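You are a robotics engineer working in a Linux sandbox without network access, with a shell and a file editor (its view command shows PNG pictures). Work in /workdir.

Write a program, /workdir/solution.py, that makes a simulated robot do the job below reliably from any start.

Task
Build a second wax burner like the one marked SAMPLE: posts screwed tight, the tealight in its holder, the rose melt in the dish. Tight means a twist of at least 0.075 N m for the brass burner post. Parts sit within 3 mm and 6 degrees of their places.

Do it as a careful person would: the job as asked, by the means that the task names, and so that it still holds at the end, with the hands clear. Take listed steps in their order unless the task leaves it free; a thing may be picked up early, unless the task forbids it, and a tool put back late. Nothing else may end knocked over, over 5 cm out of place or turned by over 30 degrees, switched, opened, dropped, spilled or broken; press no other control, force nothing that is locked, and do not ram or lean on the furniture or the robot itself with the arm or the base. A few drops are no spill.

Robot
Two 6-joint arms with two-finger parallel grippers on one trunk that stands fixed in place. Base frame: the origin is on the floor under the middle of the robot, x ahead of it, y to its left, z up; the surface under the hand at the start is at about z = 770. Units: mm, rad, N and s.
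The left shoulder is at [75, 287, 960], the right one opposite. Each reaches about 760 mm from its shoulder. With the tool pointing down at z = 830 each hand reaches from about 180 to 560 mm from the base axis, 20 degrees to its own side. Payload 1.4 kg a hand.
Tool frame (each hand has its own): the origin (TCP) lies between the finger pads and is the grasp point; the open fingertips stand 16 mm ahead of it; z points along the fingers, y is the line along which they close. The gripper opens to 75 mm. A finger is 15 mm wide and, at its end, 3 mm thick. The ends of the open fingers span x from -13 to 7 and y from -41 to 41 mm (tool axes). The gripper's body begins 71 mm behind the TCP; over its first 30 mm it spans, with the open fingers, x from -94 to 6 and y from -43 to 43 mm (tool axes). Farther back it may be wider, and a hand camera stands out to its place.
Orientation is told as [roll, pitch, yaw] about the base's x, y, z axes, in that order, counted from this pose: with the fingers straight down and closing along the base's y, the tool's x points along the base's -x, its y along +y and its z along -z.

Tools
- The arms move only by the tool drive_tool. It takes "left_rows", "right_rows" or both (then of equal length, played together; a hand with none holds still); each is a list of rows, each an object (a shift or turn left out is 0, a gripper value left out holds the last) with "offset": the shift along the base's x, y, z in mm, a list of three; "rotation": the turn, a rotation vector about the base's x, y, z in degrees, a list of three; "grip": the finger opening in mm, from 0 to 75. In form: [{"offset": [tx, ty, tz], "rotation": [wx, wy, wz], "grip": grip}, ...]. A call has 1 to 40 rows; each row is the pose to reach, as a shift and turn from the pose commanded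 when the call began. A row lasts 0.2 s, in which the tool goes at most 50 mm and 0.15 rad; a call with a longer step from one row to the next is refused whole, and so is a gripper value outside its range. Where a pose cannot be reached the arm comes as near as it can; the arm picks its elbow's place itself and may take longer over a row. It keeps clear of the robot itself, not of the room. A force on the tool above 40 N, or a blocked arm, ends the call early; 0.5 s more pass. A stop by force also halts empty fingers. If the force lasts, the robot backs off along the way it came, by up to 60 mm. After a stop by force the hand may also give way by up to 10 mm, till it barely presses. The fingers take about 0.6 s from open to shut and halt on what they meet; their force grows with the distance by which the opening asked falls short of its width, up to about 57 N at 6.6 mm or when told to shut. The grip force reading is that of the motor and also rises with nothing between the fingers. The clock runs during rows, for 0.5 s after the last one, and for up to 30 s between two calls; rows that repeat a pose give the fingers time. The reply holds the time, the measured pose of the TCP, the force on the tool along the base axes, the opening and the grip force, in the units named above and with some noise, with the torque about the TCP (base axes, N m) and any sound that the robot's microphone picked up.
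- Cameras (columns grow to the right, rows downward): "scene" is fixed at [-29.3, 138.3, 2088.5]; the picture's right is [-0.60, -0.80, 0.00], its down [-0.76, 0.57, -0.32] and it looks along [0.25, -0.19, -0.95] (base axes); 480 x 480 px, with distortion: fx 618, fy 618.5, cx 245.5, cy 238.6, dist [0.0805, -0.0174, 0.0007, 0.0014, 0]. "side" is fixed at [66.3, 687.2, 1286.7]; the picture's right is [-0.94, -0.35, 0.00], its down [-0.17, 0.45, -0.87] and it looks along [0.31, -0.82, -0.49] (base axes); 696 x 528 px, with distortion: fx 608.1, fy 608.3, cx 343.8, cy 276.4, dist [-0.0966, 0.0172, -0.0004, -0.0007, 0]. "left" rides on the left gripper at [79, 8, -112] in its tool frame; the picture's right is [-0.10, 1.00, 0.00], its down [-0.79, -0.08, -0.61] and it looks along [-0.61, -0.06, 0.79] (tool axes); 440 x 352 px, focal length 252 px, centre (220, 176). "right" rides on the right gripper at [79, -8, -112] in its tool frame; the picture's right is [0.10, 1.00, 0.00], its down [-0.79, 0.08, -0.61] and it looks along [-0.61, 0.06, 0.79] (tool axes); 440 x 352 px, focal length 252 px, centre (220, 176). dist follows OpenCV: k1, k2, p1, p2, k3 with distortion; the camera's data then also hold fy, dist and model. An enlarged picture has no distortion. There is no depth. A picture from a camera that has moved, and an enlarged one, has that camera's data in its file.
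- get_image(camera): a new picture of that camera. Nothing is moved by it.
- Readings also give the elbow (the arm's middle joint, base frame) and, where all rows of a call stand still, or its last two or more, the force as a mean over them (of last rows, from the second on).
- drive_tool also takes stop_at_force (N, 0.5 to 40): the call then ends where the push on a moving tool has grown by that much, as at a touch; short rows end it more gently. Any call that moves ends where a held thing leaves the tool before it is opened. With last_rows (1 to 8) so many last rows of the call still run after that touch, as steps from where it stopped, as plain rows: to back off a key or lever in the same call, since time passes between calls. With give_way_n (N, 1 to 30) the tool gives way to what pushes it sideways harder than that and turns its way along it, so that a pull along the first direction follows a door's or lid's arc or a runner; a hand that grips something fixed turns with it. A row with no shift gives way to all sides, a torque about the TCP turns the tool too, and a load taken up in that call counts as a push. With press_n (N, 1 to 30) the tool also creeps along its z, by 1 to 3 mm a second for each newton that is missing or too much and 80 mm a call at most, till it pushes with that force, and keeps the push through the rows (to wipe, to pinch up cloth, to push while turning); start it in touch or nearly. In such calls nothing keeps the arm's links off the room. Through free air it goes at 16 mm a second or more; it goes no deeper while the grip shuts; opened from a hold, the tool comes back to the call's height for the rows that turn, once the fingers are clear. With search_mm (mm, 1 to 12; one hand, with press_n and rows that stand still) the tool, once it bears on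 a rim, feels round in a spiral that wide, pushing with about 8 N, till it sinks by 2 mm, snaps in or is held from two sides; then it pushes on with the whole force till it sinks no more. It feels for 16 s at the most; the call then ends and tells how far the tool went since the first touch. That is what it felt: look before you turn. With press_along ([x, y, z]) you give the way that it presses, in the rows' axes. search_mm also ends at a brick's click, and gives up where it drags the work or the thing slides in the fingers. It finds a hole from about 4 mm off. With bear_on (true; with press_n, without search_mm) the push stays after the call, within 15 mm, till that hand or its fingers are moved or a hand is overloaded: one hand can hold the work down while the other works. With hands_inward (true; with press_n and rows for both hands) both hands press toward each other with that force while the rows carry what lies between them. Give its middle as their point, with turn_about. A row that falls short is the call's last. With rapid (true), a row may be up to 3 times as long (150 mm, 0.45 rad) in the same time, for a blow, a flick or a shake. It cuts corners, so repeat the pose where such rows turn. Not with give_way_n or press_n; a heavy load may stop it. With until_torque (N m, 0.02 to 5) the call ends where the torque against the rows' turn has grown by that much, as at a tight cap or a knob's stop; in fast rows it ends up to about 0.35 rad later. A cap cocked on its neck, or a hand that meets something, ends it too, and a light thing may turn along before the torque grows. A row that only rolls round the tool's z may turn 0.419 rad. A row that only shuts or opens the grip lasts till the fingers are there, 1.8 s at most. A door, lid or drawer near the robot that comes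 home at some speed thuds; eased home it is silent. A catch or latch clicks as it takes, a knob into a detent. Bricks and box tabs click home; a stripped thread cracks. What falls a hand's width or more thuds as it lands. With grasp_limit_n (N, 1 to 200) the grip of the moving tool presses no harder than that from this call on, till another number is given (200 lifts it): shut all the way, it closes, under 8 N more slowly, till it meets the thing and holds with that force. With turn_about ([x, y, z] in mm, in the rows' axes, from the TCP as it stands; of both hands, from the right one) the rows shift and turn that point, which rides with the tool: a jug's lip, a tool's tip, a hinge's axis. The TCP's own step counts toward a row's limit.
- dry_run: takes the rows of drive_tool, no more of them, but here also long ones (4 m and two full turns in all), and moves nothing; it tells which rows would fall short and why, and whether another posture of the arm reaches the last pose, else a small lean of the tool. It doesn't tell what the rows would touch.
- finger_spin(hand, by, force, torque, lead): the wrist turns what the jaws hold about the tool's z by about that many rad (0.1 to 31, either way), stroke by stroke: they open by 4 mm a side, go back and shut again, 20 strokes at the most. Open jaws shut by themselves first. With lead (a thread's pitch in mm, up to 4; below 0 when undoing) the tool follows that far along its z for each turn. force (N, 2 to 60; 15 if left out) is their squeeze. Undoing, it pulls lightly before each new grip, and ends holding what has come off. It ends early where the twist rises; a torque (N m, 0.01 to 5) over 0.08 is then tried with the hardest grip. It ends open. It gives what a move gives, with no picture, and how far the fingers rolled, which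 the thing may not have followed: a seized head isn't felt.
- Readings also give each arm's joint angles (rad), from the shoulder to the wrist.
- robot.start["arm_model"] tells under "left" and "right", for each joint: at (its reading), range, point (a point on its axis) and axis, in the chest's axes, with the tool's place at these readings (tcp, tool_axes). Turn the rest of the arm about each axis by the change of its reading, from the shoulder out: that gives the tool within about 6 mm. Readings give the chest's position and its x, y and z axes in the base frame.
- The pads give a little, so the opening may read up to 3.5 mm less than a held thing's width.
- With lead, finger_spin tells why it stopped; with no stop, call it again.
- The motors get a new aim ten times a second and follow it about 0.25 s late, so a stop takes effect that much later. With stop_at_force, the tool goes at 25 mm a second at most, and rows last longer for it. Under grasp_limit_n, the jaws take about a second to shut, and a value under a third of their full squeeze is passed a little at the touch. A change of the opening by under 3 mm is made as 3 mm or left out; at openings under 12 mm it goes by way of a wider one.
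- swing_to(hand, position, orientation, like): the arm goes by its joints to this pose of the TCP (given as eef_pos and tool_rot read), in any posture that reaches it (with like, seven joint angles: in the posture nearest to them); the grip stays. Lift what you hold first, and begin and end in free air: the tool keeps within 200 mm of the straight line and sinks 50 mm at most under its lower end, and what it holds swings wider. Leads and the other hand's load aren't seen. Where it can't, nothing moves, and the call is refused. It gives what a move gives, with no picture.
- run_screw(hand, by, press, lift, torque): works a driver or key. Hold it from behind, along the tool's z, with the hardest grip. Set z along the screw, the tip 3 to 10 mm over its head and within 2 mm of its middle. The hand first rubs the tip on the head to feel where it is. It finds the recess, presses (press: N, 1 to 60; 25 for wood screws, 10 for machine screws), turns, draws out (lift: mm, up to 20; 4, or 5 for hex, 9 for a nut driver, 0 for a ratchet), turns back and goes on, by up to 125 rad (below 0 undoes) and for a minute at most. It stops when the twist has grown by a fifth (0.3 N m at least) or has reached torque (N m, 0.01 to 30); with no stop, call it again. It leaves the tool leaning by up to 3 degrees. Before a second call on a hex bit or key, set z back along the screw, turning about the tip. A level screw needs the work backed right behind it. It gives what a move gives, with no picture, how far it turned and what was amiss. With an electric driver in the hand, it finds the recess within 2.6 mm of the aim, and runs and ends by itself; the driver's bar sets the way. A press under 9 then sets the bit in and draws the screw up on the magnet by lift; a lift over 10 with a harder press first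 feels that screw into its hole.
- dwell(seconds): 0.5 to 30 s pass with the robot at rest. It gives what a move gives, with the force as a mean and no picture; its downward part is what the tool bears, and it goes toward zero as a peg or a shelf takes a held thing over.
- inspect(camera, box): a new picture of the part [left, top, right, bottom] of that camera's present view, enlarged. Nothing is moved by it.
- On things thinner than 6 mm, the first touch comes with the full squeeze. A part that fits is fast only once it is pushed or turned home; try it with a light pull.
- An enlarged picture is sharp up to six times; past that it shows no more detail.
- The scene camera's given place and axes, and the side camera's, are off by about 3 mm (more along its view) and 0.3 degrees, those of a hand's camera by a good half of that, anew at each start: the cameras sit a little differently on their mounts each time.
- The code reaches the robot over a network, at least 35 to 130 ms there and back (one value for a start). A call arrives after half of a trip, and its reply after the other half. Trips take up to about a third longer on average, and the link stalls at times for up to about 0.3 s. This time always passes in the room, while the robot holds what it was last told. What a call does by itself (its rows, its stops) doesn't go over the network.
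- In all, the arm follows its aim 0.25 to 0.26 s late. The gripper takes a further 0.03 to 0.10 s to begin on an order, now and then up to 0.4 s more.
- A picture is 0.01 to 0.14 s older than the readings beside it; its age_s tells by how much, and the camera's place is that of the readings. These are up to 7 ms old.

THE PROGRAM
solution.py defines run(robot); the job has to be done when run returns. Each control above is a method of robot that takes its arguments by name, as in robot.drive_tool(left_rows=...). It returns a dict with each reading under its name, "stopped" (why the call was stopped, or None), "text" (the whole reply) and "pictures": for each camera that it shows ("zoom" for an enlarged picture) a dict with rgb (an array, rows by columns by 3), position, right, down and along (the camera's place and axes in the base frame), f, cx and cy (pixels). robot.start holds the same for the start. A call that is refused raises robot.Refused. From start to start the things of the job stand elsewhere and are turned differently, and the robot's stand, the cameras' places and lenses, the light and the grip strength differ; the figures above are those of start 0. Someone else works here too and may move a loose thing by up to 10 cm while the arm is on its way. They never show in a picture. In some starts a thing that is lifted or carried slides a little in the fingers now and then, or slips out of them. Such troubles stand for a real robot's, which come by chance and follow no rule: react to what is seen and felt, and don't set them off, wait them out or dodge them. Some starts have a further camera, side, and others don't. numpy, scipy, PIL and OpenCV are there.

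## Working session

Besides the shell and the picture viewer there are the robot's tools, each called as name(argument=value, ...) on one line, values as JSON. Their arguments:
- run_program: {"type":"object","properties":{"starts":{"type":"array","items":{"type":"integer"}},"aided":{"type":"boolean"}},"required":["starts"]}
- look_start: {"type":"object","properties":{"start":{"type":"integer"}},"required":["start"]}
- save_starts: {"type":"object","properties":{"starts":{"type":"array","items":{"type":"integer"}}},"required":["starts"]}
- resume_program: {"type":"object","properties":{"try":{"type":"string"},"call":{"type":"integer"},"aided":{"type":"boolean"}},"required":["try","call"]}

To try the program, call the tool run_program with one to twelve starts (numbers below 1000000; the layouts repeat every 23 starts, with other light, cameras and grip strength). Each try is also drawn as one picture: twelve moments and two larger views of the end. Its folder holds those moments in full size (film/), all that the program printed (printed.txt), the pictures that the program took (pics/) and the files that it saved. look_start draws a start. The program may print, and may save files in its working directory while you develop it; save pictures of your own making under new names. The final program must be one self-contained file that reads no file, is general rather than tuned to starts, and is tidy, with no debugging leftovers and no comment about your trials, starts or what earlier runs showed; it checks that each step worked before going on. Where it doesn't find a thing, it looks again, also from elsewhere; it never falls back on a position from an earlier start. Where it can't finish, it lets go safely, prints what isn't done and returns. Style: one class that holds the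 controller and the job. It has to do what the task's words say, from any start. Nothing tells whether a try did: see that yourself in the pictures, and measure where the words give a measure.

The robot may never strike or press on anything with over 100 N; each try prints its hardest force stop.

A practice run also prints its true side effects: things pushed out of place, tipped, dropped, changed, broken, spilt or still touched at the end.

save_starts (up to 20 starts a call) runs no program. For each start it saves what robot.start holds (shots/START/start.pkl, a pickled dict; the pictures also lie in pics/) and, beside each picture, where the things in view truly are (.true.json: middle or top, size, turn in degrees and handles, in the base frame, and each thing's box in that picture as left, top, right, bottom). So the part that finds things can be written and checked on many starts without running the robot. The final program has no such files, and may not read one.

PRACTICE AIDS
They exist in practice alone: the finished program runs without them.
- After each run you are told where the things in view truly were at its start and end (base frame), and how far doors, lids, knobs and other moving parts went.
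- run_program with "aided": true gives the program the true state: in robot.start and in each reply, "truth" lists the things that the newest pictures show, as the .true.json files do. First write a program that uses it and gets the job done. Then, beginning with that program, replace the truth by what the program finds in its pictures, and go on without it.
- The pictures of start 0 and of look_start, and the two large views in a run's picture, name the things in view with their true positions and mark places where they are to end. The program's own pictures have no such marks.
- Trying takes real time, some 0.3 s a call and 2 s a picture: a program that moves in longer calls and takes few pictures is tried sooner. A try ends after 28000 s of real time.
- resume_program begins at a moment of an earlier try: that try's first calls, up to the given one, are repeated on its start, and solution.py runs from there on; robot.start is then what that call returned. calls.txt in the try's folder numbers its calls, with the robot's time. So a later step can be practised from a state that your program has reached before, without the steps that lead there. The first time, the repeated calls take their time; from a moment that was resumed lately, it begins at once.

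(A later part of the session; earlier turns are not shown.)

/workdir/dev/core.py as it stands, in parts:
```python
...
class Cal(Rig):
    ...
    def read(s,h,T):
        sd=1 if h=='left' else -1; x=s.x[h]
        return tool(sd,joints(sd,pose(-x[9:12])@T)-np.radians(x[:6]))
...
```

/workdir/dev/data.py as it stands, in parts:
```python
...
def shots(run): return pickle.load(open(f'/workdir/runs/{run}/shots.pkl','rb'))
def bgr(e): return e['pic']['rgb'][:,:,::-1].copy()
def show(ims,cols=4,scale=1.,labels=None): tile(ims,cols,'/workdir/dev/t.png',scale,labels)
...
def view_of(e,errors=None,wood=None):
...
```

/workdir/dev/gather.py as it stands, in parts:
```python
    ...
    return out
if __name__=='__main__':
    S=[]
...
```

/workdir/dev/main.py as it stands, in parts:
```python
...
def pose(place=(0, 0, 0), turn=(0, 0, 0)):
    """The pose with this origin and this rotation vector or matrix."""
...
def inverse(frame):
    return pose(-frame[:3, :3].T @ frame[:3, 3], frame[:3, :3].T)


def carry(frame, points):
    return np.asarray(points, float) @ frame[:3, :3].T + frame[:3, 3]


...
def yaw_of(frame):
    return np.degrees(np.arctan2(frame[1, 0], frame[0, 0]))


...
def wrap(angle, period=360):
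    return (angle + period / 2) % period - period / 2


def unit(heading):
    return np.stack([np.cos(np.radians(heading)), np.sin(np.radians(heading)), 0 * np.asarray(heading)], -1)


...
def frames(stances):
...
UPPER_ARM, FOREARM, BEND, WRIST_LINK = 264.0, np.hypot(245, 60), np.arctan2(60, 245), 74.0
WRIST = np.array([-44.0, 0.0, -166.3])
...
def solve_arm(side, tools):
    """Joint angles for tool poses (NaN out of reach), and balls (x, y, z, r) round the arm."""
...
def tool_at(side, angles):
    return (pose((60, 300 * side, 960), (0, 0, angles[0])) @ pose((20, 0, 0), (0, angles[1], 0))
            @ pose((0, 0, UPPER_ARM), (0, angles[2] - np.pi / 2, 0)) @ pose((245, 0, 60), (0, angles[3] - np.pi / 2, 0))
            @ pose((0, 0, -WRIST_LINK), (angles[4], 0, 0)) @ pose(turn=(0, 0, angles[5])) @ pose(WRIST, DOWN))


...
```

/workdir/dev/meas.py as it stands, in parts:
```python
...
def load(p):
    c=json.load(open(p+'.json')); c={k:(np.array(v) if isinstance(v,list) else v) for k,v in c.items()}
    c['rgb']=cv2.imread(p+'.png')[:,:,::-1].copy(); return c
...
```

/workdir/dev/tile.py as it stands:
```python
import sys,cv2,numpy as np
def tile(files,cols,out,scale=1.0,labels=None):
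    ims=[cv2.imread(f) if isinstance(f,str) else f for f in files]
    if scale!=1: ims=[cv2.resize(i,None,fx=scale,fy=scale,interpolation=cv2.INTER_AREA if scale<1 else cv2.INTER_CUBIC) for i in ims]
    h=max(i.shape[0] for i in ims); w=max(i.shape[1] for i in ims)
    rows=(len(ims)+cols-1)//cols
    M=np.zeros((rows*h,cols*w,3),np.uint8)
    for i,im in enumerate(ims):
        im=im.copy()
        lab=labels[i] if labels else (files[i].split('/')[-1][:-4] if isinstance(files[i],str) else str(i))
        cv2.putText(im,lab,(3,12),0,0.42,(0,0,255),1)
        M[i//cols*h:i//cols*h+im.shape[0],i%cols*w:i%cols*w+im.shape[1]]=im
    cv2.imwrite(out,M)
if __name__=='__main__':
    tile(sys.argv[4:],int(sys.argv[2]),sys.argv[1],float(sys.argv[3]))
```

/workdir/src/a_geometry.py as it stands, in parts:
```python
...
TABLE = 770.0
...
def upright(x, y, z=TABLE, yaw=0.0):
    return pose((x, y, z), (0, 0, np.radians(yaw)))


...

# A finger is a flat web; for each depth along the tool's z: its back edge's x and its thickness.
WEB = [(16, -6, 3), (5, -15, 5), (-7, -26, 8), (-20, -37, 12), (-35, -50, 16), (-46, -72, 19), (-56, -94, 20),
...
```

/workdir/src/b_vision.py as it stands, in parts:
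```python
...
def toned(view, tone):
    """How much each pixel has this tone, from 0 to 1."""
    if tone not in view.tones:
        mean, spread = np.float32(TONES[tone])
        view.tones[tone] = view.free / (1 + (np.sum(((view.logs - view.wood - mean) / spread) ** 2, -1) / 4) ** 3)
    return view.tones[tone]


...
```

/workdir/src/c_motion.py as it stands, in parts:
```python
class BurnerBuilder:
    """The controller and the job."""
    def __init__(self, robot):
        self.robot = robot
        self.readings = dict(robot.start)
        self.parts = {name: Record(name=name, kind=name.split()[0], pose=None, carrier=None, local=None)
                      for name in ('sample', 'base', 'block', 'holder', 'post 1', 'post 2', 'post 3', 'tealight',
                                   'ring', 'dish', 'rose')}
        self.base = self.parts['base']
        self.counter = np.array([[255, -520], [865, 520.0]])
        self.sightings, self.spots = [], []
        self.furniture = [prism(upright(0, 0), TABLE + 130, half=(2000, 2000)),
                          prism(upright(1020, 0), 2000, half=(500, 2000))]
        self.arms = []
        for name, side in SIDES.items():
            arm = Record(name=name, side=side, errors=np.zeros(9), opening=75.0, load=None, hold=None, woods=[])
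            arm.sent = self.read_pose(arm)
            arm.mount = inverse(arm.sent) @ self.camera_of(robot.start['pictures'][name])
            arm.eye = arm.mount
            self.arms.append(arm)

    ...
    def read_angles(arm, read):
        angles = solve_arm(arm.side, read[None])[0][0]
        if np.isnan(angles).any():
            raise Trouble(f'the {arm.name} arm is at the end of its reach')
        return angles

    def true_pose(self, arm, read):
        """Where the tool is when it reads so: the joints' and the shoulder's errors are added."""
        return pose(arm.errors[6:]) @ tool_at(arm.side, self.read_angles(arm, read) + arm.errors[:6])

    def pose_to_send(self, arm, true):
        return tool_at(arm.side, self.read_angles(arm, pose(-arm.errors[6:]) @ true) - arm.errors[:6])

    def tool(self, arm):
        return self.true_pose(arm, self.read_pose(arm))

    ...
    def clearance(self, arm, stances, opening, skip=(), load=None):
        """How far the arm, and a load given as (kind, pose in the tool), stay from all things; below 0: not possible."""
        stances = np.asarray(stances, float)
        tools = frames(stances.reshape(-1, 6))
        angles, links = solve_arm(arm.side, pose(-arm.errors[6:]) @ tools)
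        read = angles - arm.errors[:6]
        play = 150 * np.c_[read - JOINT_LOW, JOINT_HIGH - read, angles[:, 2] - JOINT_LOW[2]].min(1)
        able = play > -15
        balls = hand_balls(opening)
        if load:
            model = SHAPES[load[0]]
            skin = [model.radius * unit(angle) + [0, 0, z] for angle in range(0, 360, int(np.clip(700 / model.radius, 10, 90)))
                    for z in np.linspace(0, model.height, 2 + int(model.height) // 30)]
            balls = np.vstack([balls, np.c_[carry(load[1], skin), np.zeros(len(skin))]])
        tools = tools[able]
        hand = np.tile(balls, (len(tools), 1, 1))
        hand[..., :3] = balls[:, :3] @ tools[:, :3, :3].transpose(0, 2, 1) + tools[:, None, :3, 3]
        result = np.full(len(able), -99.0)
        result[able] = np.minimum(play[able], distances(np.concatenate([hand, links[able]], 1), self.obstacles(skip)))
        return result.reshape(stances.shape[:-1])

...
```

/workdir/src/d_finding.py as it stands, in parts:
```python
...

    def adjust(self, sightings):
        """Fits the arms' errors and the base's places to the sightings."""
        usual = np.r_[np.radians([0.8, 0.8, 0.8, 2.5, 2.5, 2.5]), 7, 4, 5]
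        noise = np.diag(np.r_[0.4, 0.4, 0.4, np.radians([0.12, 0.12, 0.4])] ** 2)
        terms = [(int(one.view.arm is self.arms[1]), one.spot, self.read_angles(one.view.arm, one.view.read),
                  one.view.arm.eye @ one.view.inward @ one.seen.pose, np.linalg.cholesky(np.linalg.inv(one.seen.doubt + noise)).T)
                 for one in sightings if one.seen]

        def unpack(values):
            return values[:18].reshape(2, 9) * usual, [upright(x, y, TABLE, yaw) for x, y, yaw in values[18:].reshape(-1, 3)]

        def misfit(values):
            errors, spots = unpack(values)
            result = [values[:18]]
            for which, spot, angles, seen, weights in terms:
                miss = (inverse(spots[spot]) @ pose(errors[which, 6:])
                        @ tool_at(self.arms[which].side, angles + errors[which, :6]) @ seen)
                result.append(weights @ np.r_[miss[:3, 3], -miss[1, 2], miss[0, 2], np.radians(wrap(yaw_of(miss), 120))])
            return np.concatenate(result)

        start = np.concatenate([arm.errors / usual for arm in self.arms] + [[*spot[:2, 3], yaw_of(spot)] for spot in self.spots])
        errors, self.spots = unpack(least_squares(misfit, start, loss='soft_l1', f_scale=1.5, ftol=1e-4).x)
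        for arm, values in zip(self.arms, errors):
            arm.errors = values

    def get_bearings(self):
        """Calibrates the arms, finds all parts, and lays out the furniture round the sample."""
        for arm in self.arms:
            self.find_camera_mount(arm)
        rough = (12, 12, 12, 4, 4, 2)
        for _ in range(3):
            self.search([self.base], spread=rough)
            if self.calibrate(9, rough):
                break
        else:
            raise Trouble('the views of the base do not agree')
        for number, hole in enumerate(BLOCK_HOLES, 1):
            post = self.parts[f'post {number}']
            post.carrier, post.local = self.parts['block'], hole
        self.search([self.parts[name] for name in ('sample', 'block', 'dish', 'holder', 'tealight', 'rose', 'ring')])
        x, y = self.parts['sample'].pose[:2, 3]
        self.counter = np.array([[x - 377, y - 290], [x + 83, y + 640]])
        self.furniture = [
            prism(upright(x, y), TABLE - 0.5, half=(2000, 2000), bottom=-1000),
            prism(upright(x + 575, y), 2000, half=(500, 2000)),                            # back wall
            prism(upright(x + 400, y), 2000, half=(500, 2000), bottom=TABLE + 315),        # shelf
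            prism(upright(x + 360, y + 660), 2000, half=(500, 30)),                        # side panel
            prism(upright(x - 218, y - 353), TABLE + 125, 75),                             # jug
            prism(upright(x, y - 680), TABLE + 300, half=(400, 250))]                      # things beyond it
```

```bash
cd /workdir/dev && cat > gfit.py <<'E'
from data import *
from scipy.sparse import lil_matrix
S=sum([pickle.load(open(f,'rb')) for f in sys.argv[1:]],[])
keys=sorted({(s['run'],s['side']) for s in S}); u=np.r_[[np.radians(1)]*6,1,1,1]
noise=np.diag(np.r_[.5,.5,.4,np.radians([.15,.15,1.5])]**2)
def feats(side,q):
    T=tool_at(side,q); a=unit(np.degrees(q[0])); sh=np.array([60,300*side,960.]); com=carry(T,(-35,0,-115))
    el=264*np.sin(q[1]); f=np.pi/2-q[1]-q[2]; kn=245*np.cos(f)-60*np.sin(f); r=(com-sh)@a-20-el-kn
    ac=np.array([-a[1],a[0],0]); w=(com-carry(T,WRIST))@ac
    return el/200,kn/250,r/100,w/50
for s in S: s['k']=keys.index((s['run'],s['side'])); s['W']=np.linalg.cholesky(np.linalg.inv(s['doubt']+noise)).T; s['f']=feats(s['side'],s['q'])
def miss(s,e,g):
    f=s['f']; q=s['q']+e[:6]*u[:6]+np.radians([0,g[0]*f[0]+g[1]*f[1]+g[2]*f[2],g[3]*f[1]+g[4]*f[2],g[5]*f[2],g[6]*f[3],0])
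    seen=s['seen'].copy(); c=np.array([79,0,-112.]); seen[:3,3]=c+(seen[:3,3]-c)*(1+g[13]/100+e[15]/100)
    m=inverse(s['true'])@pose(e[6:9])@tool_at(s['side'],q)@pose(c)@pose(g[7:10]+e[9:12],np.radians(g[10:13]+e[12:15]))@pose(-c)@seen
    return np.r_[m[:3,3],-m[1,2],m[0,2],np.radians(wrap(yaw_of(m),120)) if s['kind'] in('base','ring') else 0]
def go(name,gi,ei=range(9),pr=False):
    gi=list(gi); ei=list(ei); n=len(ei); K=len(keys)
    def un(x):
        E=np.zeros((K,16)); E[:,ei]=x[:n*K].reshape(-1,n); g=np.zeros(14); g[gi]=x[n*K:]; return E,g
    def f(x):
        E,g=un(x); return np.concatenate([s['W']@miss(s,E[s['k']],g) for s in S]+[x*.03])
    N=n*K+len(gi); sp=lil_matrix((6*len(S)+N,N))
    for i,s in enumerate(S): sp[6*i:6*i+6,n*s['k']:n*s['k']+n]=1; sp[6*i:6*i+6,n*K:]=1
    for i in range(N): sp[6*len(S)+i,i]=1
    from scipy.optimize._numdiff import approx_derivative
    r=least_squares(f,np.zeros(N),jac=lambda x:approx_derivative(f,x,method='2-point',sparsity=sp).toarray(),loss='soft_l1',f_scale=1.5,ftol=1e-4); E,g=un(r.x)
    print(name,'cost %.0f'%r.cost,g[gi])
    if pr:
      print(E[:,ei])
      for name,sel in (('base',lambda s:s['kind']=='base'),('hover',lambda s:s['hover'] and s['kind']!='base'),('far',lambda s:not s['hover'] and s['kind']!='base')):
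        M=np.array([miss(s,E[s['k']],g) for s in S if sel(s)]); M[:,3:]*=57.3; print(name,len(M),'rms',np.sqrt((M**2).mean(0)),'mean',M.mean(0))
    return E,g
if __name__=='__main__':
    go('none',[]); go('sag',range(7)); go('eye',range(7,13)); go('scale',[13]); go('eye+scale',range(7,14),pr=True); go('all',range(14),pr=True); go('own scale',[],[*range(9),15]); go('own rot',[],[*range(9),12,13,14]); go('all own',range(7),range(16),True)
E
time python3 gfit.py g15.pkl
```

```text
none cost 618 []
sag cost 485 [ 0.55 -0.72  0.25  0.96 -0.08  0.73 -0.23]
eye cost 547 [ 1.02 -1.2  -1.66 -0.03 -0.09 -0.15]
scale cost 584 [-0.42]
eye+scale cost 545 [ 0.83 -1.23 -1.25 -0.03 -0.1  -0.14 -0.17]
[[  0.32   0.24  -1.12  -2.58  -0.08  -1.82 -13.75  -4.36  -4.91]
 [  1.13   0.45   0.59   1.21  -1.91   0.56   4.79   0.24   1.38]
 [ -0.08  -0.03  -0.36  -0.85   1.     2.42  -3.94  -2.45  -3.72]
 [  0.54   0.77  -0.06   0.09  -0.62   1.78  -0.6    0.61   1.76]
 [  0.64   0.25  -1.09   1.76  -1.34   0.92   0.89   0.52  -4.69]
 [  0.13   0.83  -1.55   3.33   1.82  -0.62   4.74  -6.02  -4.12]
 [  0.69  -0.25  -0.73   2.29  -0.67   0.39   6.91  -2.72  -7.67]
 [  0.35   0.62   0.04  -1.01   0.34  -0.84  -4.28  -1.41   2.51]]
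base 78 rms [0.91 0.9  0.64 0.19 0.15 1.07] mean [-0.06 -0.07  0.05 -0.09 -0.02  0.54]
hover 25 rms [1.09 1.03 0.9  0.55 0.55 0.33] mean [-0.04 -0.2  -0.19 -0.12  0.08  0.14]
far 17 rms [2.25 2.23 1.15 0.34 0.32 0.15] mean [-0.52 -0.34  0.64 -0.04  0.05  0.01]
all cost 428 [ 0.53  0.48  0.35  0.15 -0.27  0.81 -0.18  0.73 -1.63  0.16 -0.07 -0.07 -0.18 -0.24]
[[  0.24  -1.17  -0.68  -2.95  -0.06  -1.6  -13.84  -3.19  -5.07]
 [  0.91  -0.85   0.65   1.26  -1.82   0.75   6.52   1.     0.15]
 [ -0.13  -1.34  -0.13  -1.13   0.94   2.42  -3.79  -1.22  -3.83]
 [  0.51  -1.12   0.1    0.41  -0.64   1.72   1.69  -0.58  -2.27]
 [  0.65  -0.95  -0.56   1.25  -1.39   0.96   2.24   1.38  -3.22]
 [ -0.31  -1.29  -0.46   2.85   2.01  -0.25   9.46  -5.93  -4.95]
 [  0.68  -1.56  -0.34   1.8   -0.75   0.44   7.09  -1.69  -6.98]
 [  0.16  -0.85   0.51  -1.31   0.48  -0.62  -2.45  -1.35   2.09]]
base 78 rms [0.75 0.81 0.46 0.17 0.13 1.1 ] mean [-0.01 -0.09  0.06 -0.07 -0.02  0.59]
hover 25 rms [0.82 0.89 1.03 0.39 0.42 0.36] mean [-0.05  0.04 -0.22 -0.05  0.05  0.16]
far 17 rms [1.49 1.75 1.12 0.31 0.33 0.15] mean [-0.09 -0.46  0.06 -0.02  0.02  0.03]
own scale cost 516 []
own rot cost 500 []
all own cost 310 [ 0.48  0.52  0.33  0.23 -0.32  0.78 -0.2 ]
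[[  0.31  -1.06  -0.19  -3.65  -0.03  -1.06 -12.41  -4.17  -3.48   1.4    0.29  -2.91   0.07  -0.02   0.38   0.03]
 [  0.64  -0.87   0.39   1.49  -1.8    1.53   7.31   3.18   0.45   0.92  -0.95   1.9   -0.16  -0.11   0.52  -0.32]
 [ -0.04  -1.41  -0.1   -1.35   0.89   2.25  -4.66  -2.25  -3.84   0.54  -0.94  -2.16   0.11   0.17  -0.23   0.53]
 [  0.43  -1.08   0.3    0.1   -0.61   2.25   0.79   0.68  -0.18   0.29  -1.19   1.07  -0.15  -0.11   0.28  -0.03]
 [  0.46  -1.19   0.17   0.51  -1.44   1.25   2.88   2.65  -3.55  -1.27  -0.59  -1.7   -0.08   0.21  -0.01  -0.55]
 [ -0.68  -1.51   0.09   2.53   1.95  -0.09   9.58  -3.63  -1.43  -0.65   0.11   4.55  -0.21  -0.07  -0.14  -0.45]
 [  0.43  -1.59  -0.04   1.37  -0.83   0.4    5.99   0.11  -8.18  -0.2   -0.07  -3.16   0.1    0.1   -0.16  -0.07]
 [ -0.    -0.91   0.74  -1.34   0.44  -0.1   -0.78  -0.79   4.56   1.71  -0.12   4.13  -0.11  -0.34   0.37  -0.96]]
base 78 rms [0.62 0.57 0.4  0.16 0.14 1.01] mean [-0.02  0.01  0.03 -0.06  0.    0.44]
hover 25 rms [0.56 0.58 0.8  0.41 0.45 0.27] mean [-0.08  0.01 -0.12  0.01  0.05  0.12]
far 17 rms [1.1  1.62 0.96 0.26 0.31 0.14] mean [-0.13 -0.14  0.21 -0.    0.02 -0.01]
real	0m48.519s
user	1m6.181s
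sys	0m0.149s
```

```bash
cd /workdir/dev && python3 - <<'E'
s=open('gfit.py').read()
s=s.replace("@pose(e[6:9])@tool_at(s['side'],q)","@pose(e[6:9])@pose((60,300*s['side'],960),np.radians([e[16],e[17],0]))@pose((-60,-300*s['side'],-960))@tool_at(s['side'],q)").replace("(K,16)","(K,24)")
s=s.replace("g[6]*f[3],0])","g[6]*f[3],0])+np.radians(e[18:24]*(s['q']-[0,.4,1.6,.8,0,0]))")
s=s[:s.index("    go('none'")]+"    go('tilt',[],[*range(9),16,17],True); go('tilt+sag',range(7),[*range(9),16,17],True); go('gain',[],[*range(9),*range(18,24)],True)\n"
open('gfit.py','w').write(s)
E
time python3 gfit.py g15.pkl
```

```text
tilt cost 466 []
[[ -0.31   0.67  -1.28  -2.62   0.4   -2.22 -18.84  -1.28  -4.66  -0.45  -0.9 ]
 [  0.63   0.33   0.5    1.26  -1.95   1.17   5.12   3.5    1.67   0.34  -0.18]
 [ -0.34   0.93  -0.74  -0.77   1.19   1.97  -7.6   -1.04  -3.11  -0.01  -0.88]
 [  0.29   1.01   0.18  -0.17  -0.69   2.33  -1.49   1.84   2.67   0.21  -0.57]
 [  0.24  -0.1   -1.55   2.22  -1.32   0.83  -1.65   3.95  -5.62  -0.28   0.23]
 [  0.     0.15  -1.33   3.45   1.54  -0.15   5.17  -5.16  -3.92   0.55  -0.09]
 [  0.29   0.3   -1.22   2.64  -0.44   0.01   2.7   -0.15  -8.3   -0.13  -0.67]
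 [  0.15   0.35   0.19  -0.8    0.11  -0.09  -4.31  -0.62   0.48   0.52  -0.64]]
base 78 rms [1.12 1.15 0.46 0.12 0.13 0.96] mean [-0.23 -0.05 -0.14 -0.02  0.06  0.22]
hover 25 rms [1.18 1.35 0.69 0.39 0.34 0.17] mean [-0.09 -0.42  0.08 -0.2   0.1  -0.05]
far 17 rms [1.29 1.36 0.91 0.32 0.33 0.18] mean [-0.35 -0.36  0.52 -0.    0.1  -0.01]
tilt+sag cost 328 [ 0.35 -1.23 -0.1   1.46  0.05  0.62 -0.66]
[[ -0.19   1.41  -1.33  -3.6    0.34  -2.27 -16.49  -0.17  -1.94  -0.3   -1.18]
 [  0.61   1.33   0.02   0.62  -1.93   1.31   7.29   2.1    2.93   0.16  -0.62]
 [ -0.52   1.58  -1.43  -1.3    1.17   1.91  -6.81   1.29  -2.44  -0.07  -1.06]
 [  0.2    1.89  -1.2    0.15  -0.64   2.22   1.14   1.52  -1.25  -0.16  -0.96]
 [  0.43   0.85  -1.39   0.91  -1.38   0.84   1.68   3.27  -1.24  -0.17  -0.12]
 [ -0.18   1.09  -1.73   2.64   1.71  -0.09   7.74  -5.75  -3.36   0.1   -0.41]
 [  0.34   0.93  -1.44   1.58  -0.59  -0.02   4.55   0.82  -5.29  -0.14  -0.72]
 [  0.05   1.52  -0.07  -1.77   0.22   0.01  -2.08  -1.65   2.95   0.15  -1.09]]
base 78 rms [0.81 1.03 0.37 0.08 0.09 0.96] mean [-0.03 -0.04 -0.07 -0.01  0.03  0.21]
hover 25 rms [0.58 0.94 0.55 0.31 0.3  0.14] mean [-0.1   0.09  0.04 -0.12  0.1  -0.04]
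far 17 rms [1.09 1.07 0.82 0.27 0.29 0.14] mean [-0.16 -0.5   0.31  0.    0.06  0.02]
gain cost 366 []
[[  0.33  -0.64  -0.19  -2.74  -0.15  -1.28 -14.31  -2.67  -4.4   -0.24   0.01  -0.74  -1.37  -0.77   0.44]
 [  0.48   0.02   0.63   1.54  -1.7    0.98   6.26   2.82   0.35  -0.19   0.42  -0.1   -0.28  -0.3   -0.19]
 [  0.23   0.23  -0.59  -1.03   0.85   2.81  -6.85  -3.77  -1.29  -0.53  -0.46  -0.67  -0.9   -0.55   0.38]
 [  0.7   -0.32   0.24   0.63  -0.6    1.7    0.08  -1.07  -2.66   0.29   0.05  -0.54  -0.79   0.28  -0.11]
 [  0.37  -0.13  -1.08   2.03  -1.38   1.28  -0.49   2.57  -5.55  -0.06  -0.03  -0.67  -1.6   -0.36   0.06]
 [ -0.23  -0.69   0.14   2.81   2.02  -0.21   9.37  -6.21  -4.49   0.2    0.08  -0.68  -1.03   0.11   0.08]
 [  0.05  -1.58   0.07   2.54  -0.87   0.98   6.5    2.71 -10.24   0.34   0.27  -0.87  -1.65  -0.62   0.47]
 [  0.26  -0.74   0.88  -0.47   0.41  -0.63   0.08  -1.46  -0.86   0.47   0.87  -0.05  -0.32   0.11  -0.12]]
base 78 rms [0.76 0.73 0.45 0.24 0.17 1.01] mean [-0.07 -0.03 -0.04 -0.06  0.    0.36]
hover 25 rms [0.59 0.6  0.81 0.42 0.4  0.21] mean [ 0.07  0.07  0.14 -0.07  0.05  0.04]
far 17 rms [0.71 1.16 0.99 0.26 0.32 0.19] mean [-0.1  -0.31  0.11  0.03  0.01 -0.05]
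real	0m27.054s
user	0m29.780s
sys	0m0.210s
```

```bash
cd /workdir/dev && python3 - <<'E'
s=open('gfit.py').read()
s=s.replace("np.radians([0,g[0]*f[0]+g[1]*f[1]+g[2]*f[2],g[3]*f[1]+g[4]*f[2],g[5]*f[2],g[6]*f[3],0])","np.radians([g[6]*s['dir'][0],g[0]*(f[0]*2.7*2+f[1]*1.8*2.5+f[2])/8,g[1]*(f[1]*1.8*2.5+f[2])/4,g[2]*f[2]+g[3]*np.tanh(f[2]/.15),g[4]*f[3]+g[5]*np.tanh(f[3]/.2),g[14]*s['dir'][5]])").replace("np.zeros(14)","np.zeros(15)")
s=s.replace("def miss(","""prev={}
for s in S:
    p,d=prev.get(s['k'],(s['q'],np.zeros(6))); dq=s['q']-p; s['dir']=np.where(abs(dq)>.01,np.sign(dq),d); prev[s['k']]=(s['q'],s['dir'])
def miss(""")
s=s[:s.index("    go('tilt'")]+"    go('sag',[0,1,2,4]); go('play',[0,1,2,3,4,5]); go('dir',[0,1,2,3,4,5,6,14],pr=True); go('dir+tilt',[0,1,2,3,4,5,6,14],[*range(9),16,17],True); go('dir+eye',range(15),pr=True)\n"
open('gfit.py','w').write(s)
E
time python3 gfit.py g15.pkl
```

```text
sag cost 488 [ 0.77 -0.    0.73 -0.22]
play cost 479 [ 0.71  0.07  0.46  0.2  -0.46  0.1 ]
dir cost 479 [ 0.71  0.09  0.46  0.2  -0.47  0.09 -0.01 -0.02]
[[  0.05  -1.12  -0.08  -3.56  -0.1   -1.4  -15.28  -1.85  -2.96]
 [  0.76  -0.57   0.68   0.99  -1.74   1.     5.74   1.86   1.24]
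 [ -0.33  -1.29   0.07  -1.31   0.87   2.49  -5.4    0.37  -3.53]
 [  0.49  -0.72   0.25  -0.04  -0.55   1.95   0.09  -0.81   0.16]
 [  0.48  -0.72  -0.33   0.87  -1.43   1.09   0.68   2.5   -1.63]
 [ -0.45  -0.86  -0.54   2.64   2.08  -0.     8.43  -4.63  -3.76]
 [  0.47  -1.42  -0.37   1.82  -0.81   0.49   5.04   0.01  -7.16]
 [  0.    -0.52   0.58  -1.6    0.54  -0.42  -3.15  -0.28   3.6 ]]
base 78 rms [0.87 1.03 0.59 0.16 0.13 0.99] mean [-0.07 -0.1   0.04 -0.07 -0.01  0.4 ]
hover 25 rms [0.97 0.83 0.96 0.37 0.38 0.23] mean [ 0.09  0.14 -0.18 -0.04  0.06  0.09]
far 17 rms [1.49 1.83 1.18 0.33 0.36 0.16] mean [-0.17 -0.61  0.08 -0.03  0.03 -0.  ]
dir+tilt cost 325 [ 0.5  -0.11  0.45  0.15 -0.85  0.06 -0.03  0.02]
[[ -0.19  -0.05  -0.02  -3.47   0.29  -2.13 -16.94  -0.48  -2.95  -0.22  -1.14]
 [  0.59  -0.07   1.18   0.94  -1.93   1.23   7.08   2.49   1.33   0.1   -0.68]
 [ -0.45   0.08   0.26  -1.52   1.11   1.96  -6.85   0.66  -1.75  -0.03  -1.01]
 [  0.16   0.41   0.45  -0.    -0.63   2.22   1.16   1.82  -0.88  -0.19  -0.99]
 [  0.47  -0.4   -0.22   1.11  -1.41   0.93   0.89   2.64  -2.34  -0.07  -0.25]
 [ -0.22  -0.38  -0.39   2.8    1.74  -0.05   7.44  -5.61  -4.32   0.07  -0.45]
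 [  0.36  -0.58  -0.25   1.85  -0.68   0.07   4.19   0.58  -6.59  -0.07  -0.63]
 [  0.     0.11   0.99  -1.35   0.22   0.02  -2.34  -0.99   0.77   0.1   -1.18]]
base 78 rms [0.82 1.   0.39 0.07 0.09 0.95] mean [-0.04 -0.05 -0.1  -0.01  0.03  0.24]
hover 25 rms [0.64 0.81 0.62 0.3  0.3  0.11] mean [-0.14  0.09  0.15 -0.07  0.1  -0.01]
far 17 rms [1.05 1.09 0.84 0.27 0.29 0.16] mean [-0.14 -0.51  0.3  -0.    0.06  0.01]
dir+eye cost 413 [ 0.65  0.32  0.31  0.25 -0.27  0.01 -0.02  0.92 -1.89  0.56 -0.1  -0.1  -0.18 -0.26  0.05]
[[  0.22  -0.76  -0.57  -3.54  -0.07  -1.54 -14.4   -3.25  -1.87]
 [  0.82  -0.49   0.26   1.21  -1.82   0.77   6.63   1.78   0.92]
 [ -0.08  -0.98  -0.07  -1.6    0.91   2.41  -3.74  -1.51  -1.16]
 [  0.39  -0.69  -0.12   0.16  -0.62   1.79   2.14   0.56  -0.33]
 [  0.7   -0.58  -0.56   0.83  -1.39   1.02   2.33   1.01  -0.61]
 [ -0.31  -0.76  -0.94   2.84   2.    -0.22   9.07  -5.48  -3.62]
 [  0.69  -1.22  -0.42   1.49  -0.75   0.5    7.03  -1.78  -5.05]
 [  0.1   -0.41   0.06  -1.32   0.49  -0.54  -2.45  -0.63   3.17]]
base 78 rms [0.68 0.79 0.45 0.16 0.14 1.12] mean [ 0.02 -0.1   0.05 -0.08 -0.02  0.62]
hover 25 rms [0.85 0.85 1.04 0.38 0.4  0.39] mean [-0.07  0.09 -0.24 -0.03  0.03  0.18]
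far 17 rms [1.52 1.92 1.03 0.31 0.33 0.15] mean [-0.14 -0.49  0.18 -0.03  0.03  0.03]
real	0m50.425s
user	0m54.754s
sys	0m0.259s
```

```bash
cd /workdir/dev && python3 - <<'E'
s=open('gfit.py').read()
import re
a=s.index("    f=s['f']; q="); b=s.index("    seen=s['seen']")
s=s[:a]+"    q=s['q']+e[:6]*u[:6]+sag(s['q'],g)\n"+s[b:]
s=s.replace("def miss(","""def sag(q,g):
    fore=np.pi/2-q[1]-q[2]; hand=np.cos(fore-q[3])
    return np.radians([0,g[0]*np.sin(q[1])+g[1]*np.cos(fore+BEND)+g[5]*hand,g[2]*np.cos(fore+BEND)+g[6]*hand,g[3]*hand,g[4]*np.sin(q[4]),0])
def miss(""")
s=s[:s.index("    go('sag'")]+"""    go('a',[0,1,2,3,4,5,6],[*range(9),16,17]); E,g=go('b',[0,3,4],[*range(9),16,17],True); go('c',[0,3,4,*range(7,14)],[*range(9),16,17],True)
    for st in [(x,y,z,0,t,0) for x,y,z in ((300,100,850),(400,100,850),(400,300,850),(500,200,850),(300,100,1000),(400,200,950)) for t in (0,25)]:
        D=[]
        for (r,sd),e in zip(keys,E):
            T=frames(np.array(st)*[1,sd,1,1,1,1]); q=solve_arm(sd,T[None])[0][0]
            U=pose(e[6:9])@pose((60,300*sd,960),np.radians([e[16],e[17],0]))@pose((-60,-300*sd,-960))@tool_at(sd,q+e[:6]*u[:6]+sag(q,g)); D.append((U-T)[:3,3]*[1,sd,1])
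        print(st,np.mean(D,0),np.std(D,0))
"""
open('gfit.py','w').write(s)
E
time python3 gfit.py g15.pkl
```

```text
a cost 307 [ 0.49 -1.26  1.44  0.8  -0.65 -0.09  0.02]
b cost 311 [ 0.53  0.83 -0.64]
[[ -0.15   0.15  -0.19  -3.33   0.27  -2.21 -16.44  -0.59  -3.35  -0.25  -1.15]
 [  0.69   0.29   1.06   0.99  -1.9    1.15   6.68   1.68   1.18  -0.01  -0.75]
 [ -0.5    0.24  -0.04  -1.26   1.12   1.97  -6.78   1.08  -2.93  -0.06  -1.02]
 [  0.21   0.63   0.23   0.23  -0.64   2.16   1.34   1.28  -2.11  -0.26  -1.07]
 [  0.48  -0.32  -0.17   1.1   -1.41   0.88   1.61   2.71  -2.46  -0.12  -0.23]
 [ -0.1   -0.14  -0.38   2.75   1.75  -0.19   7.23  -6.53  -4.54  -0.05  -0.48]
 [  0.39  -0.36  -0.26   1.79  -0.68   0.04   4.56   0.39  -6.41  -0.1   -0.67]
 [  0.08   0.33   0.97  -1.36   0.22  -0.06  -2.3   -1.74   0.81   0.05  -1.2 ]]
base 78 rms [0.76 0.92 0.35 0.09 0.1  0.96] mean [ 0.   -0.06 -0.04 -0.    0.03  0.23]
hover 25 rms [0.63 0.86 0.6  0.29 0.3  0.11] mean [-0.17  0.1   0.1  -0.09  0.12 -0.02]
far 17 rms [1.06 1.09 0.83 0.26 0.28 0.15] mean [-0.12 -0.5   0.28  0.    0.05  0.02]
c cost 273 [ 0.53  0.96 -0.74 -0.05 -1.25  1.79 -0.03 -0.04 -0.09 -0.32]
[[ -0.06   0.13  -0.39  -3.14   0.25  -2.39 -16.17  -0.63  -3.04  -0.32  -1.13]
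 [  0.69   0.17   0.86   1.3   -1.96   1.06   7.4    2.19   0.47  -0.01  -0.77]
 [ -0.35   0.22  -0.02  -1.29   1.14   1.85  -6.01   0.62  -2.01  -0.12  -1.03]
 [  0.26   0.59   0.23   0.28  -0.72   2.06   1.77   1.76  -2.02  -0.25  -1.13]
 [  0.54  -0.39  -0.34   1.35  -1.36   0.79   2.29   2.88  -2.69  -0.17  -0.25]
 [ -0.02  -0.19  -0.48   2.93   1.67  -0.36   7.65  -6.51  -4.79  -0.08  -0.51]
 [  0.54  -0.32  -0.32   1.81  -0.67  -0.11   5.32  -0.15  -5.39  -0.15  -0.68]
 [  0.13   0.23   0.79  -1.1    0.18  -0.21  -1.8   -1.4    0.48   0.05  -1.17]]
base 78 rms [0.69 0.76 0.26 0.08 0.08 0.97] mean [ 0.   -0.05  0.02 -0.01  0.02  0.27]
hover 25 rms [0.65 0.89 0.65 0.29 0.3  0.12] mean [-0.18  0.01 -0.09 -0.08  0.1   0.  ]
far 17 rms [1.19 1.3  0.85 0.26 0.28 0.15] mean [-0.14 -0.33  0.33 -0.    0.05  0.02]
(300, 100, 850, 0, 0, 0) [-0.24  0.27 -0.98] [1.62 4.17 0.61]
(300, 100, 850, 0, 25, 0) [-1.1   0.72 -0.88] [2.4  5.08 2.03]
(400, 100, 850, 0, 0, 0) [-0.53  0.27 -0.93] [0.94 3.23 0.49]
(400, 100, 850, 0, 25, 0) [-1.62  0.68 -0.66] [1.46 3.9  2.47]
(400, 300, 850, 0, 0, 0) [-1.01 -0.75  0.1 ] [1.05 0.66 0.71]
(400, 300, 850, 0, 25, 0) [-2.28 -0.75  0.25] [1.21 0.66 3.13]
(500, 200, 850, 0, 0, 0) [-0.93 -0.14 -0.67] [0.66 1.43 0.71]
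(500, 200, 850, 0, 25, 0) [-2.3   0.06 -0.2 ] [0.9  1.72 3.15]
(300, 100, 1000, 0, 0, 0) [-1.45 -0.46 -0.81] [1.69 4.33 0.59]
(300, 100, 1000, 0, 25, 0) [-2.68  0.11 -0.62] [2.53 5.16 2.16]
(400, 200, 950, 0, 0, 0) [-1.34 -0.49 -0.03] [0.55 1.78 0.56]
(400, 200, 950, 0, 25, 0) [-2.83 -0.21  0.3 ] [0.66 2.19 2.93]
real	0m30.663s
user	0m33.901s
sys	0m0.165s
```

```bash
cd /workdir && python3 - <<'E'
def sub(p,*pairs):
    s=open(p).read()
    for a,b in pairs:
        assert s.count(a)==1,(p,a,s.count(a)); s=s.replace(a,b)
    open(p,'w').write(s)
sub('src/a_geometry.py',("""# A finger is a flat web;""",'''def sag(angles):
    """How far the joints give under the arm's own weight."""
    _, lift, elbow, pitch, sway, _ = angles.T
    none = 0 * lift
    return np.radians([none, 0.53 * np.sin(lift), none, 0.83 * np.sin(lift + elbow + pitch), -0.64 * np.sin(sway), none]).T


def stand(side, errors):
    """An arm's errors are six joint offsets, then a shift and a lean of its shoulder; this gives the latter as a pose."""
    shoulder = np.array([60.0, 300.0 * side, 960.0])
    return pose(shoulder + errors[6:9], (*errors[9:], 0)) @ pose(-shoulder)


def true_tool(side, angles, errors):
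    return stand(side, errors) @ tool_at(side, angles + errors[:6] + sag(angles))


# A finger is a flat web;'''))
sub('src/c_motion.py',("errors=np.zeros(9)","errors=np.zeros(11)"),
('''        """Where the tool is when it reads so: the joints' and the shoulder's errors are added."""
        return pose(arm.errors[6:]) @ tool_at(arm.side, self.read_angles(arm, read) + arm.errors[:6])
''','''        """Where the tool is when it reads so."""
        return true_tool(arm.side, self.read_angles(arm, read), arm.errors)
'''),
("        return tool_at(arm.side, self.read_angles(arm, pose(-arm.errors[6:]) @ true) - arm.errors[:6])\n",
"""        angles = self.read_angles(arm, inverse(stand(arm.side, arm.errors)) @ true) - arm.errors[:6]
        return tool_at(arm.side, angles - sag(angles - sag(angles)))
"""),
("""        angles, links = solve_arm(arm.side, pose(-arm.errors[6:]) @ tools)
""","""        shoulder = stand(arm.side, arm.errors)
        angles, links = solve_arm(arm.side, inverse(shoulder) @ tools)
        links[..., :3] = carry(shoulder, links[..., :3])
"""))
s=open('src/d_finding.py').read()
a=s.index("    def adjust("); b=s.index("    def get_bearings")
s=s[:a]+'''    def adjust(self, sightings):
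        """Fits the arms' errors and the base's places to the sightings.

        An arm pointing down reads its fingertips' place well in the middle of its range, and their height all round.
        """
        usual = np.r_[np.radians([0.4, 0.5, 0.7, 2.5, 2.5, 2.5]), 12, 10, 6, np.radians([0.4, 1.0])]
        noise = np.diag(np.r_[0.6, 0.6, 0.4, np.radians([0.1, 0.1, 1.0])] ** 2)
        terms = [(int(one.view.arm is self.arms[1]), one.spot, self.read_angles(one.view.arm, one.view.read),
                  one.view.arm.eye @ one.view.inward @ one.seen.pose, np.linalg.cholesky(np.linalg.inv(one.seen.doubt + noise)).T)
                 for one in sightings if one.seen]
        anchors = [(which, frames([x, y * arm.side, 880, 0, 0, 0]), np.array([level, level, 1.0]))
                   for which, arm in enumerate(self.arms) for x, y, level in ((430, 280, 1.2), (330, 100, 4), (280, 400, 4))]
        anchors = [(which, self.read_angles(self.arms[which], tool), tool[:3, 3], doubt) for which, tool, doubt in anchors]

        def unpack(values):
            return values[:22].reshape(2, 11) * usual, [upright(x, y, TABLE, yaw) for x, y, yaw in values[22:].reshape(-1, 3)]

        def misfit(values):
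            errors, spots = unpack(values)
            result = [values[:22]]
            for which, angles, place, doubt in anchors:
                result.append((true_tool(self.arms[which].side, angles, errors[which])[:3, 3] - place) / doubt)
            for which, spot, angles, seen, weights in terms:
                miss = inverse(spots[spot]) @ true_tool(self.arms[which].side, angles, errors[which]) @ seen
                result.append(weights @ np.r_[miss[:3, 3], -miss[1, 2], miss[0, 2], np.radians(wrap(yaw_of(miss), 120))])
            return np.concatenate(result)

        start = np.concatenate([arm.errors / usual for arm in self.arms] + [[*spot[:2, 3], yaw_of(spot)] for spot in self.spots])
        errors, self.spots = unpack(least_squares(misfit, start, loss='soft_l1', f_scale=1.5, ftol=1e-4).x)
        for arm, values in zip(self.arms, errors):
            arm.errors = values

'''+s[b:]
open('src/d_finding.py','w').write(s)
open('dev/sub.py','w').write('''def sub(p,*pairs):
    p='/workdir/src/'+p; s=open(p).read()
    for a,b in pairs:
        assert s.count(a)==1,(p,a,s.count(a)); s=s.replace(a,b)
    open(p,'w').write(s)
def swap(p,a,b,new):
    """replaces from the start of a to the start of b"""
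    p='/workdir/src/'+p; s=open(p).read(); assert s.count(a)==1,(a,s.count(a)); i=s.index(a); j=s.index(b,i) if b else len(s)
    open(p,'w').write(s[:i]+new+s[j:])
''')
E
dev/mk >/dev/null; cd dev; cat > t.py <<'E'
from data import *
S=pickle.load(open('g15.pkl','rb')); out={}
for r in sorted({s['run'] for s in S}):
    j=BurnerBuilder.__new__(BurnerBuilder); j.arms=[Record(side=1,errors=np.zeros(11),eye=np.eye(4),name='l'),Record(side=-1,errors=np.zeros(11),eye=np.eye(4),name='r')]
    B=[s for s in S if s['run']==r and s['kind']=='base' and not s['hover']]; j.spots=[B[0]['true']]
    j.adjust([Record(view=Record(arm=j.arms[s['side']<0],read=tool_at(s['side'],s['q']),inward=np.eye(4)),spot=0,seen=Record(pose=s['seen'],doubt=s['doubt'])) for s in B])
    print(r,j.spots[0][:2,3]-B[0]['true'][:2,3])
    for a in j.arms: print(a.errors/np.r_[[np.radians(1)]*6,1,1,1,[np.radians(1)]*2]); out[r,a.side]=a.errors
    for hv in (True,False):
        M=np.array([(true_tool(s['side'],s['q'],j.arms[s['side']<0].errors)@s['seen']-s['true'])[:3,3] for s in S if s['run']==r and s['kind']!='base' and s['hover']==hv]); print('   ',hv,abs(M).max(0))
pickle.dump(out,open('err15.pkl','wb'))
ims=[]
for r in sorted({s['run'] for s in S}):
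    L=shots(r)
    for e in L:
        if e['tag']=='hover rose':
            e['arm'].errors=out[r,e['arm'].side]; v=view_of(e,wood=np.median(e['arm'].woods,0)); ims+= [bgr(e)[:260,80:380],cv2.cvtColor((toned(v,'wax')*255).astype(np.uint8),cv2.COLOR_GRAY2BGR)[:260,80:380]]
show(ims,4)
E
python3 t.py
```

```text
015_start122 [ 0.81 -0.49]
[ 0.28  0.32  0.63  1.44 -1.9   1.24  9.24  4.11 -0.3  -0.04 -0.73]
[ -0.08   0.34   0.46  -4.13   0.27  -2.14 -15.48  -2.18   1.15  -0.23  -1.11]
    True [1.7  3.53 1.5 ]
    False [0.82 0.78 1.77]
015_start128 [-0.8   0.78]
[ 0.1   0.34  0.52  0.21 -0.83  2.18  2.83  3.13 -1.67 -0.07 -1.11]
[-0.2   0.18  0.23 -1.5   1.17  1.88 -5.57 -0.51 -1.25 -0.19 -0.99]
    True [1.21 0.83 1.98]
    False [2.69 2.66 1.54]
015_start129 [1.72 0.04]
[-0.15 -0.09  0.06  2.33  1.74 -0.57  9.54 -5.09 -3.28 -0.29 -0.42]
[ 0.43 -0.04  0.2   0.64 -1.48  1.21  3.15  2.97 -0.43  0.17 -0.34]
    True [3.22 2.96 1.46]
    False [1.59 3.1  1.14]
015_start132 [1.67 0.55]
[ 0.22  0.32  0.6  -0.97  0.23 -0.16 -1.35 -2.05 -0.64 -0.01 -1.16]
[ 0.28 -0.15  0.32  0.83 -0.89  0.26  4.31  1.34 -0.82 -0.05 -0.32]
    True [2.7  1.09 1.94]
    False [1.99 2.21 1.81]
```

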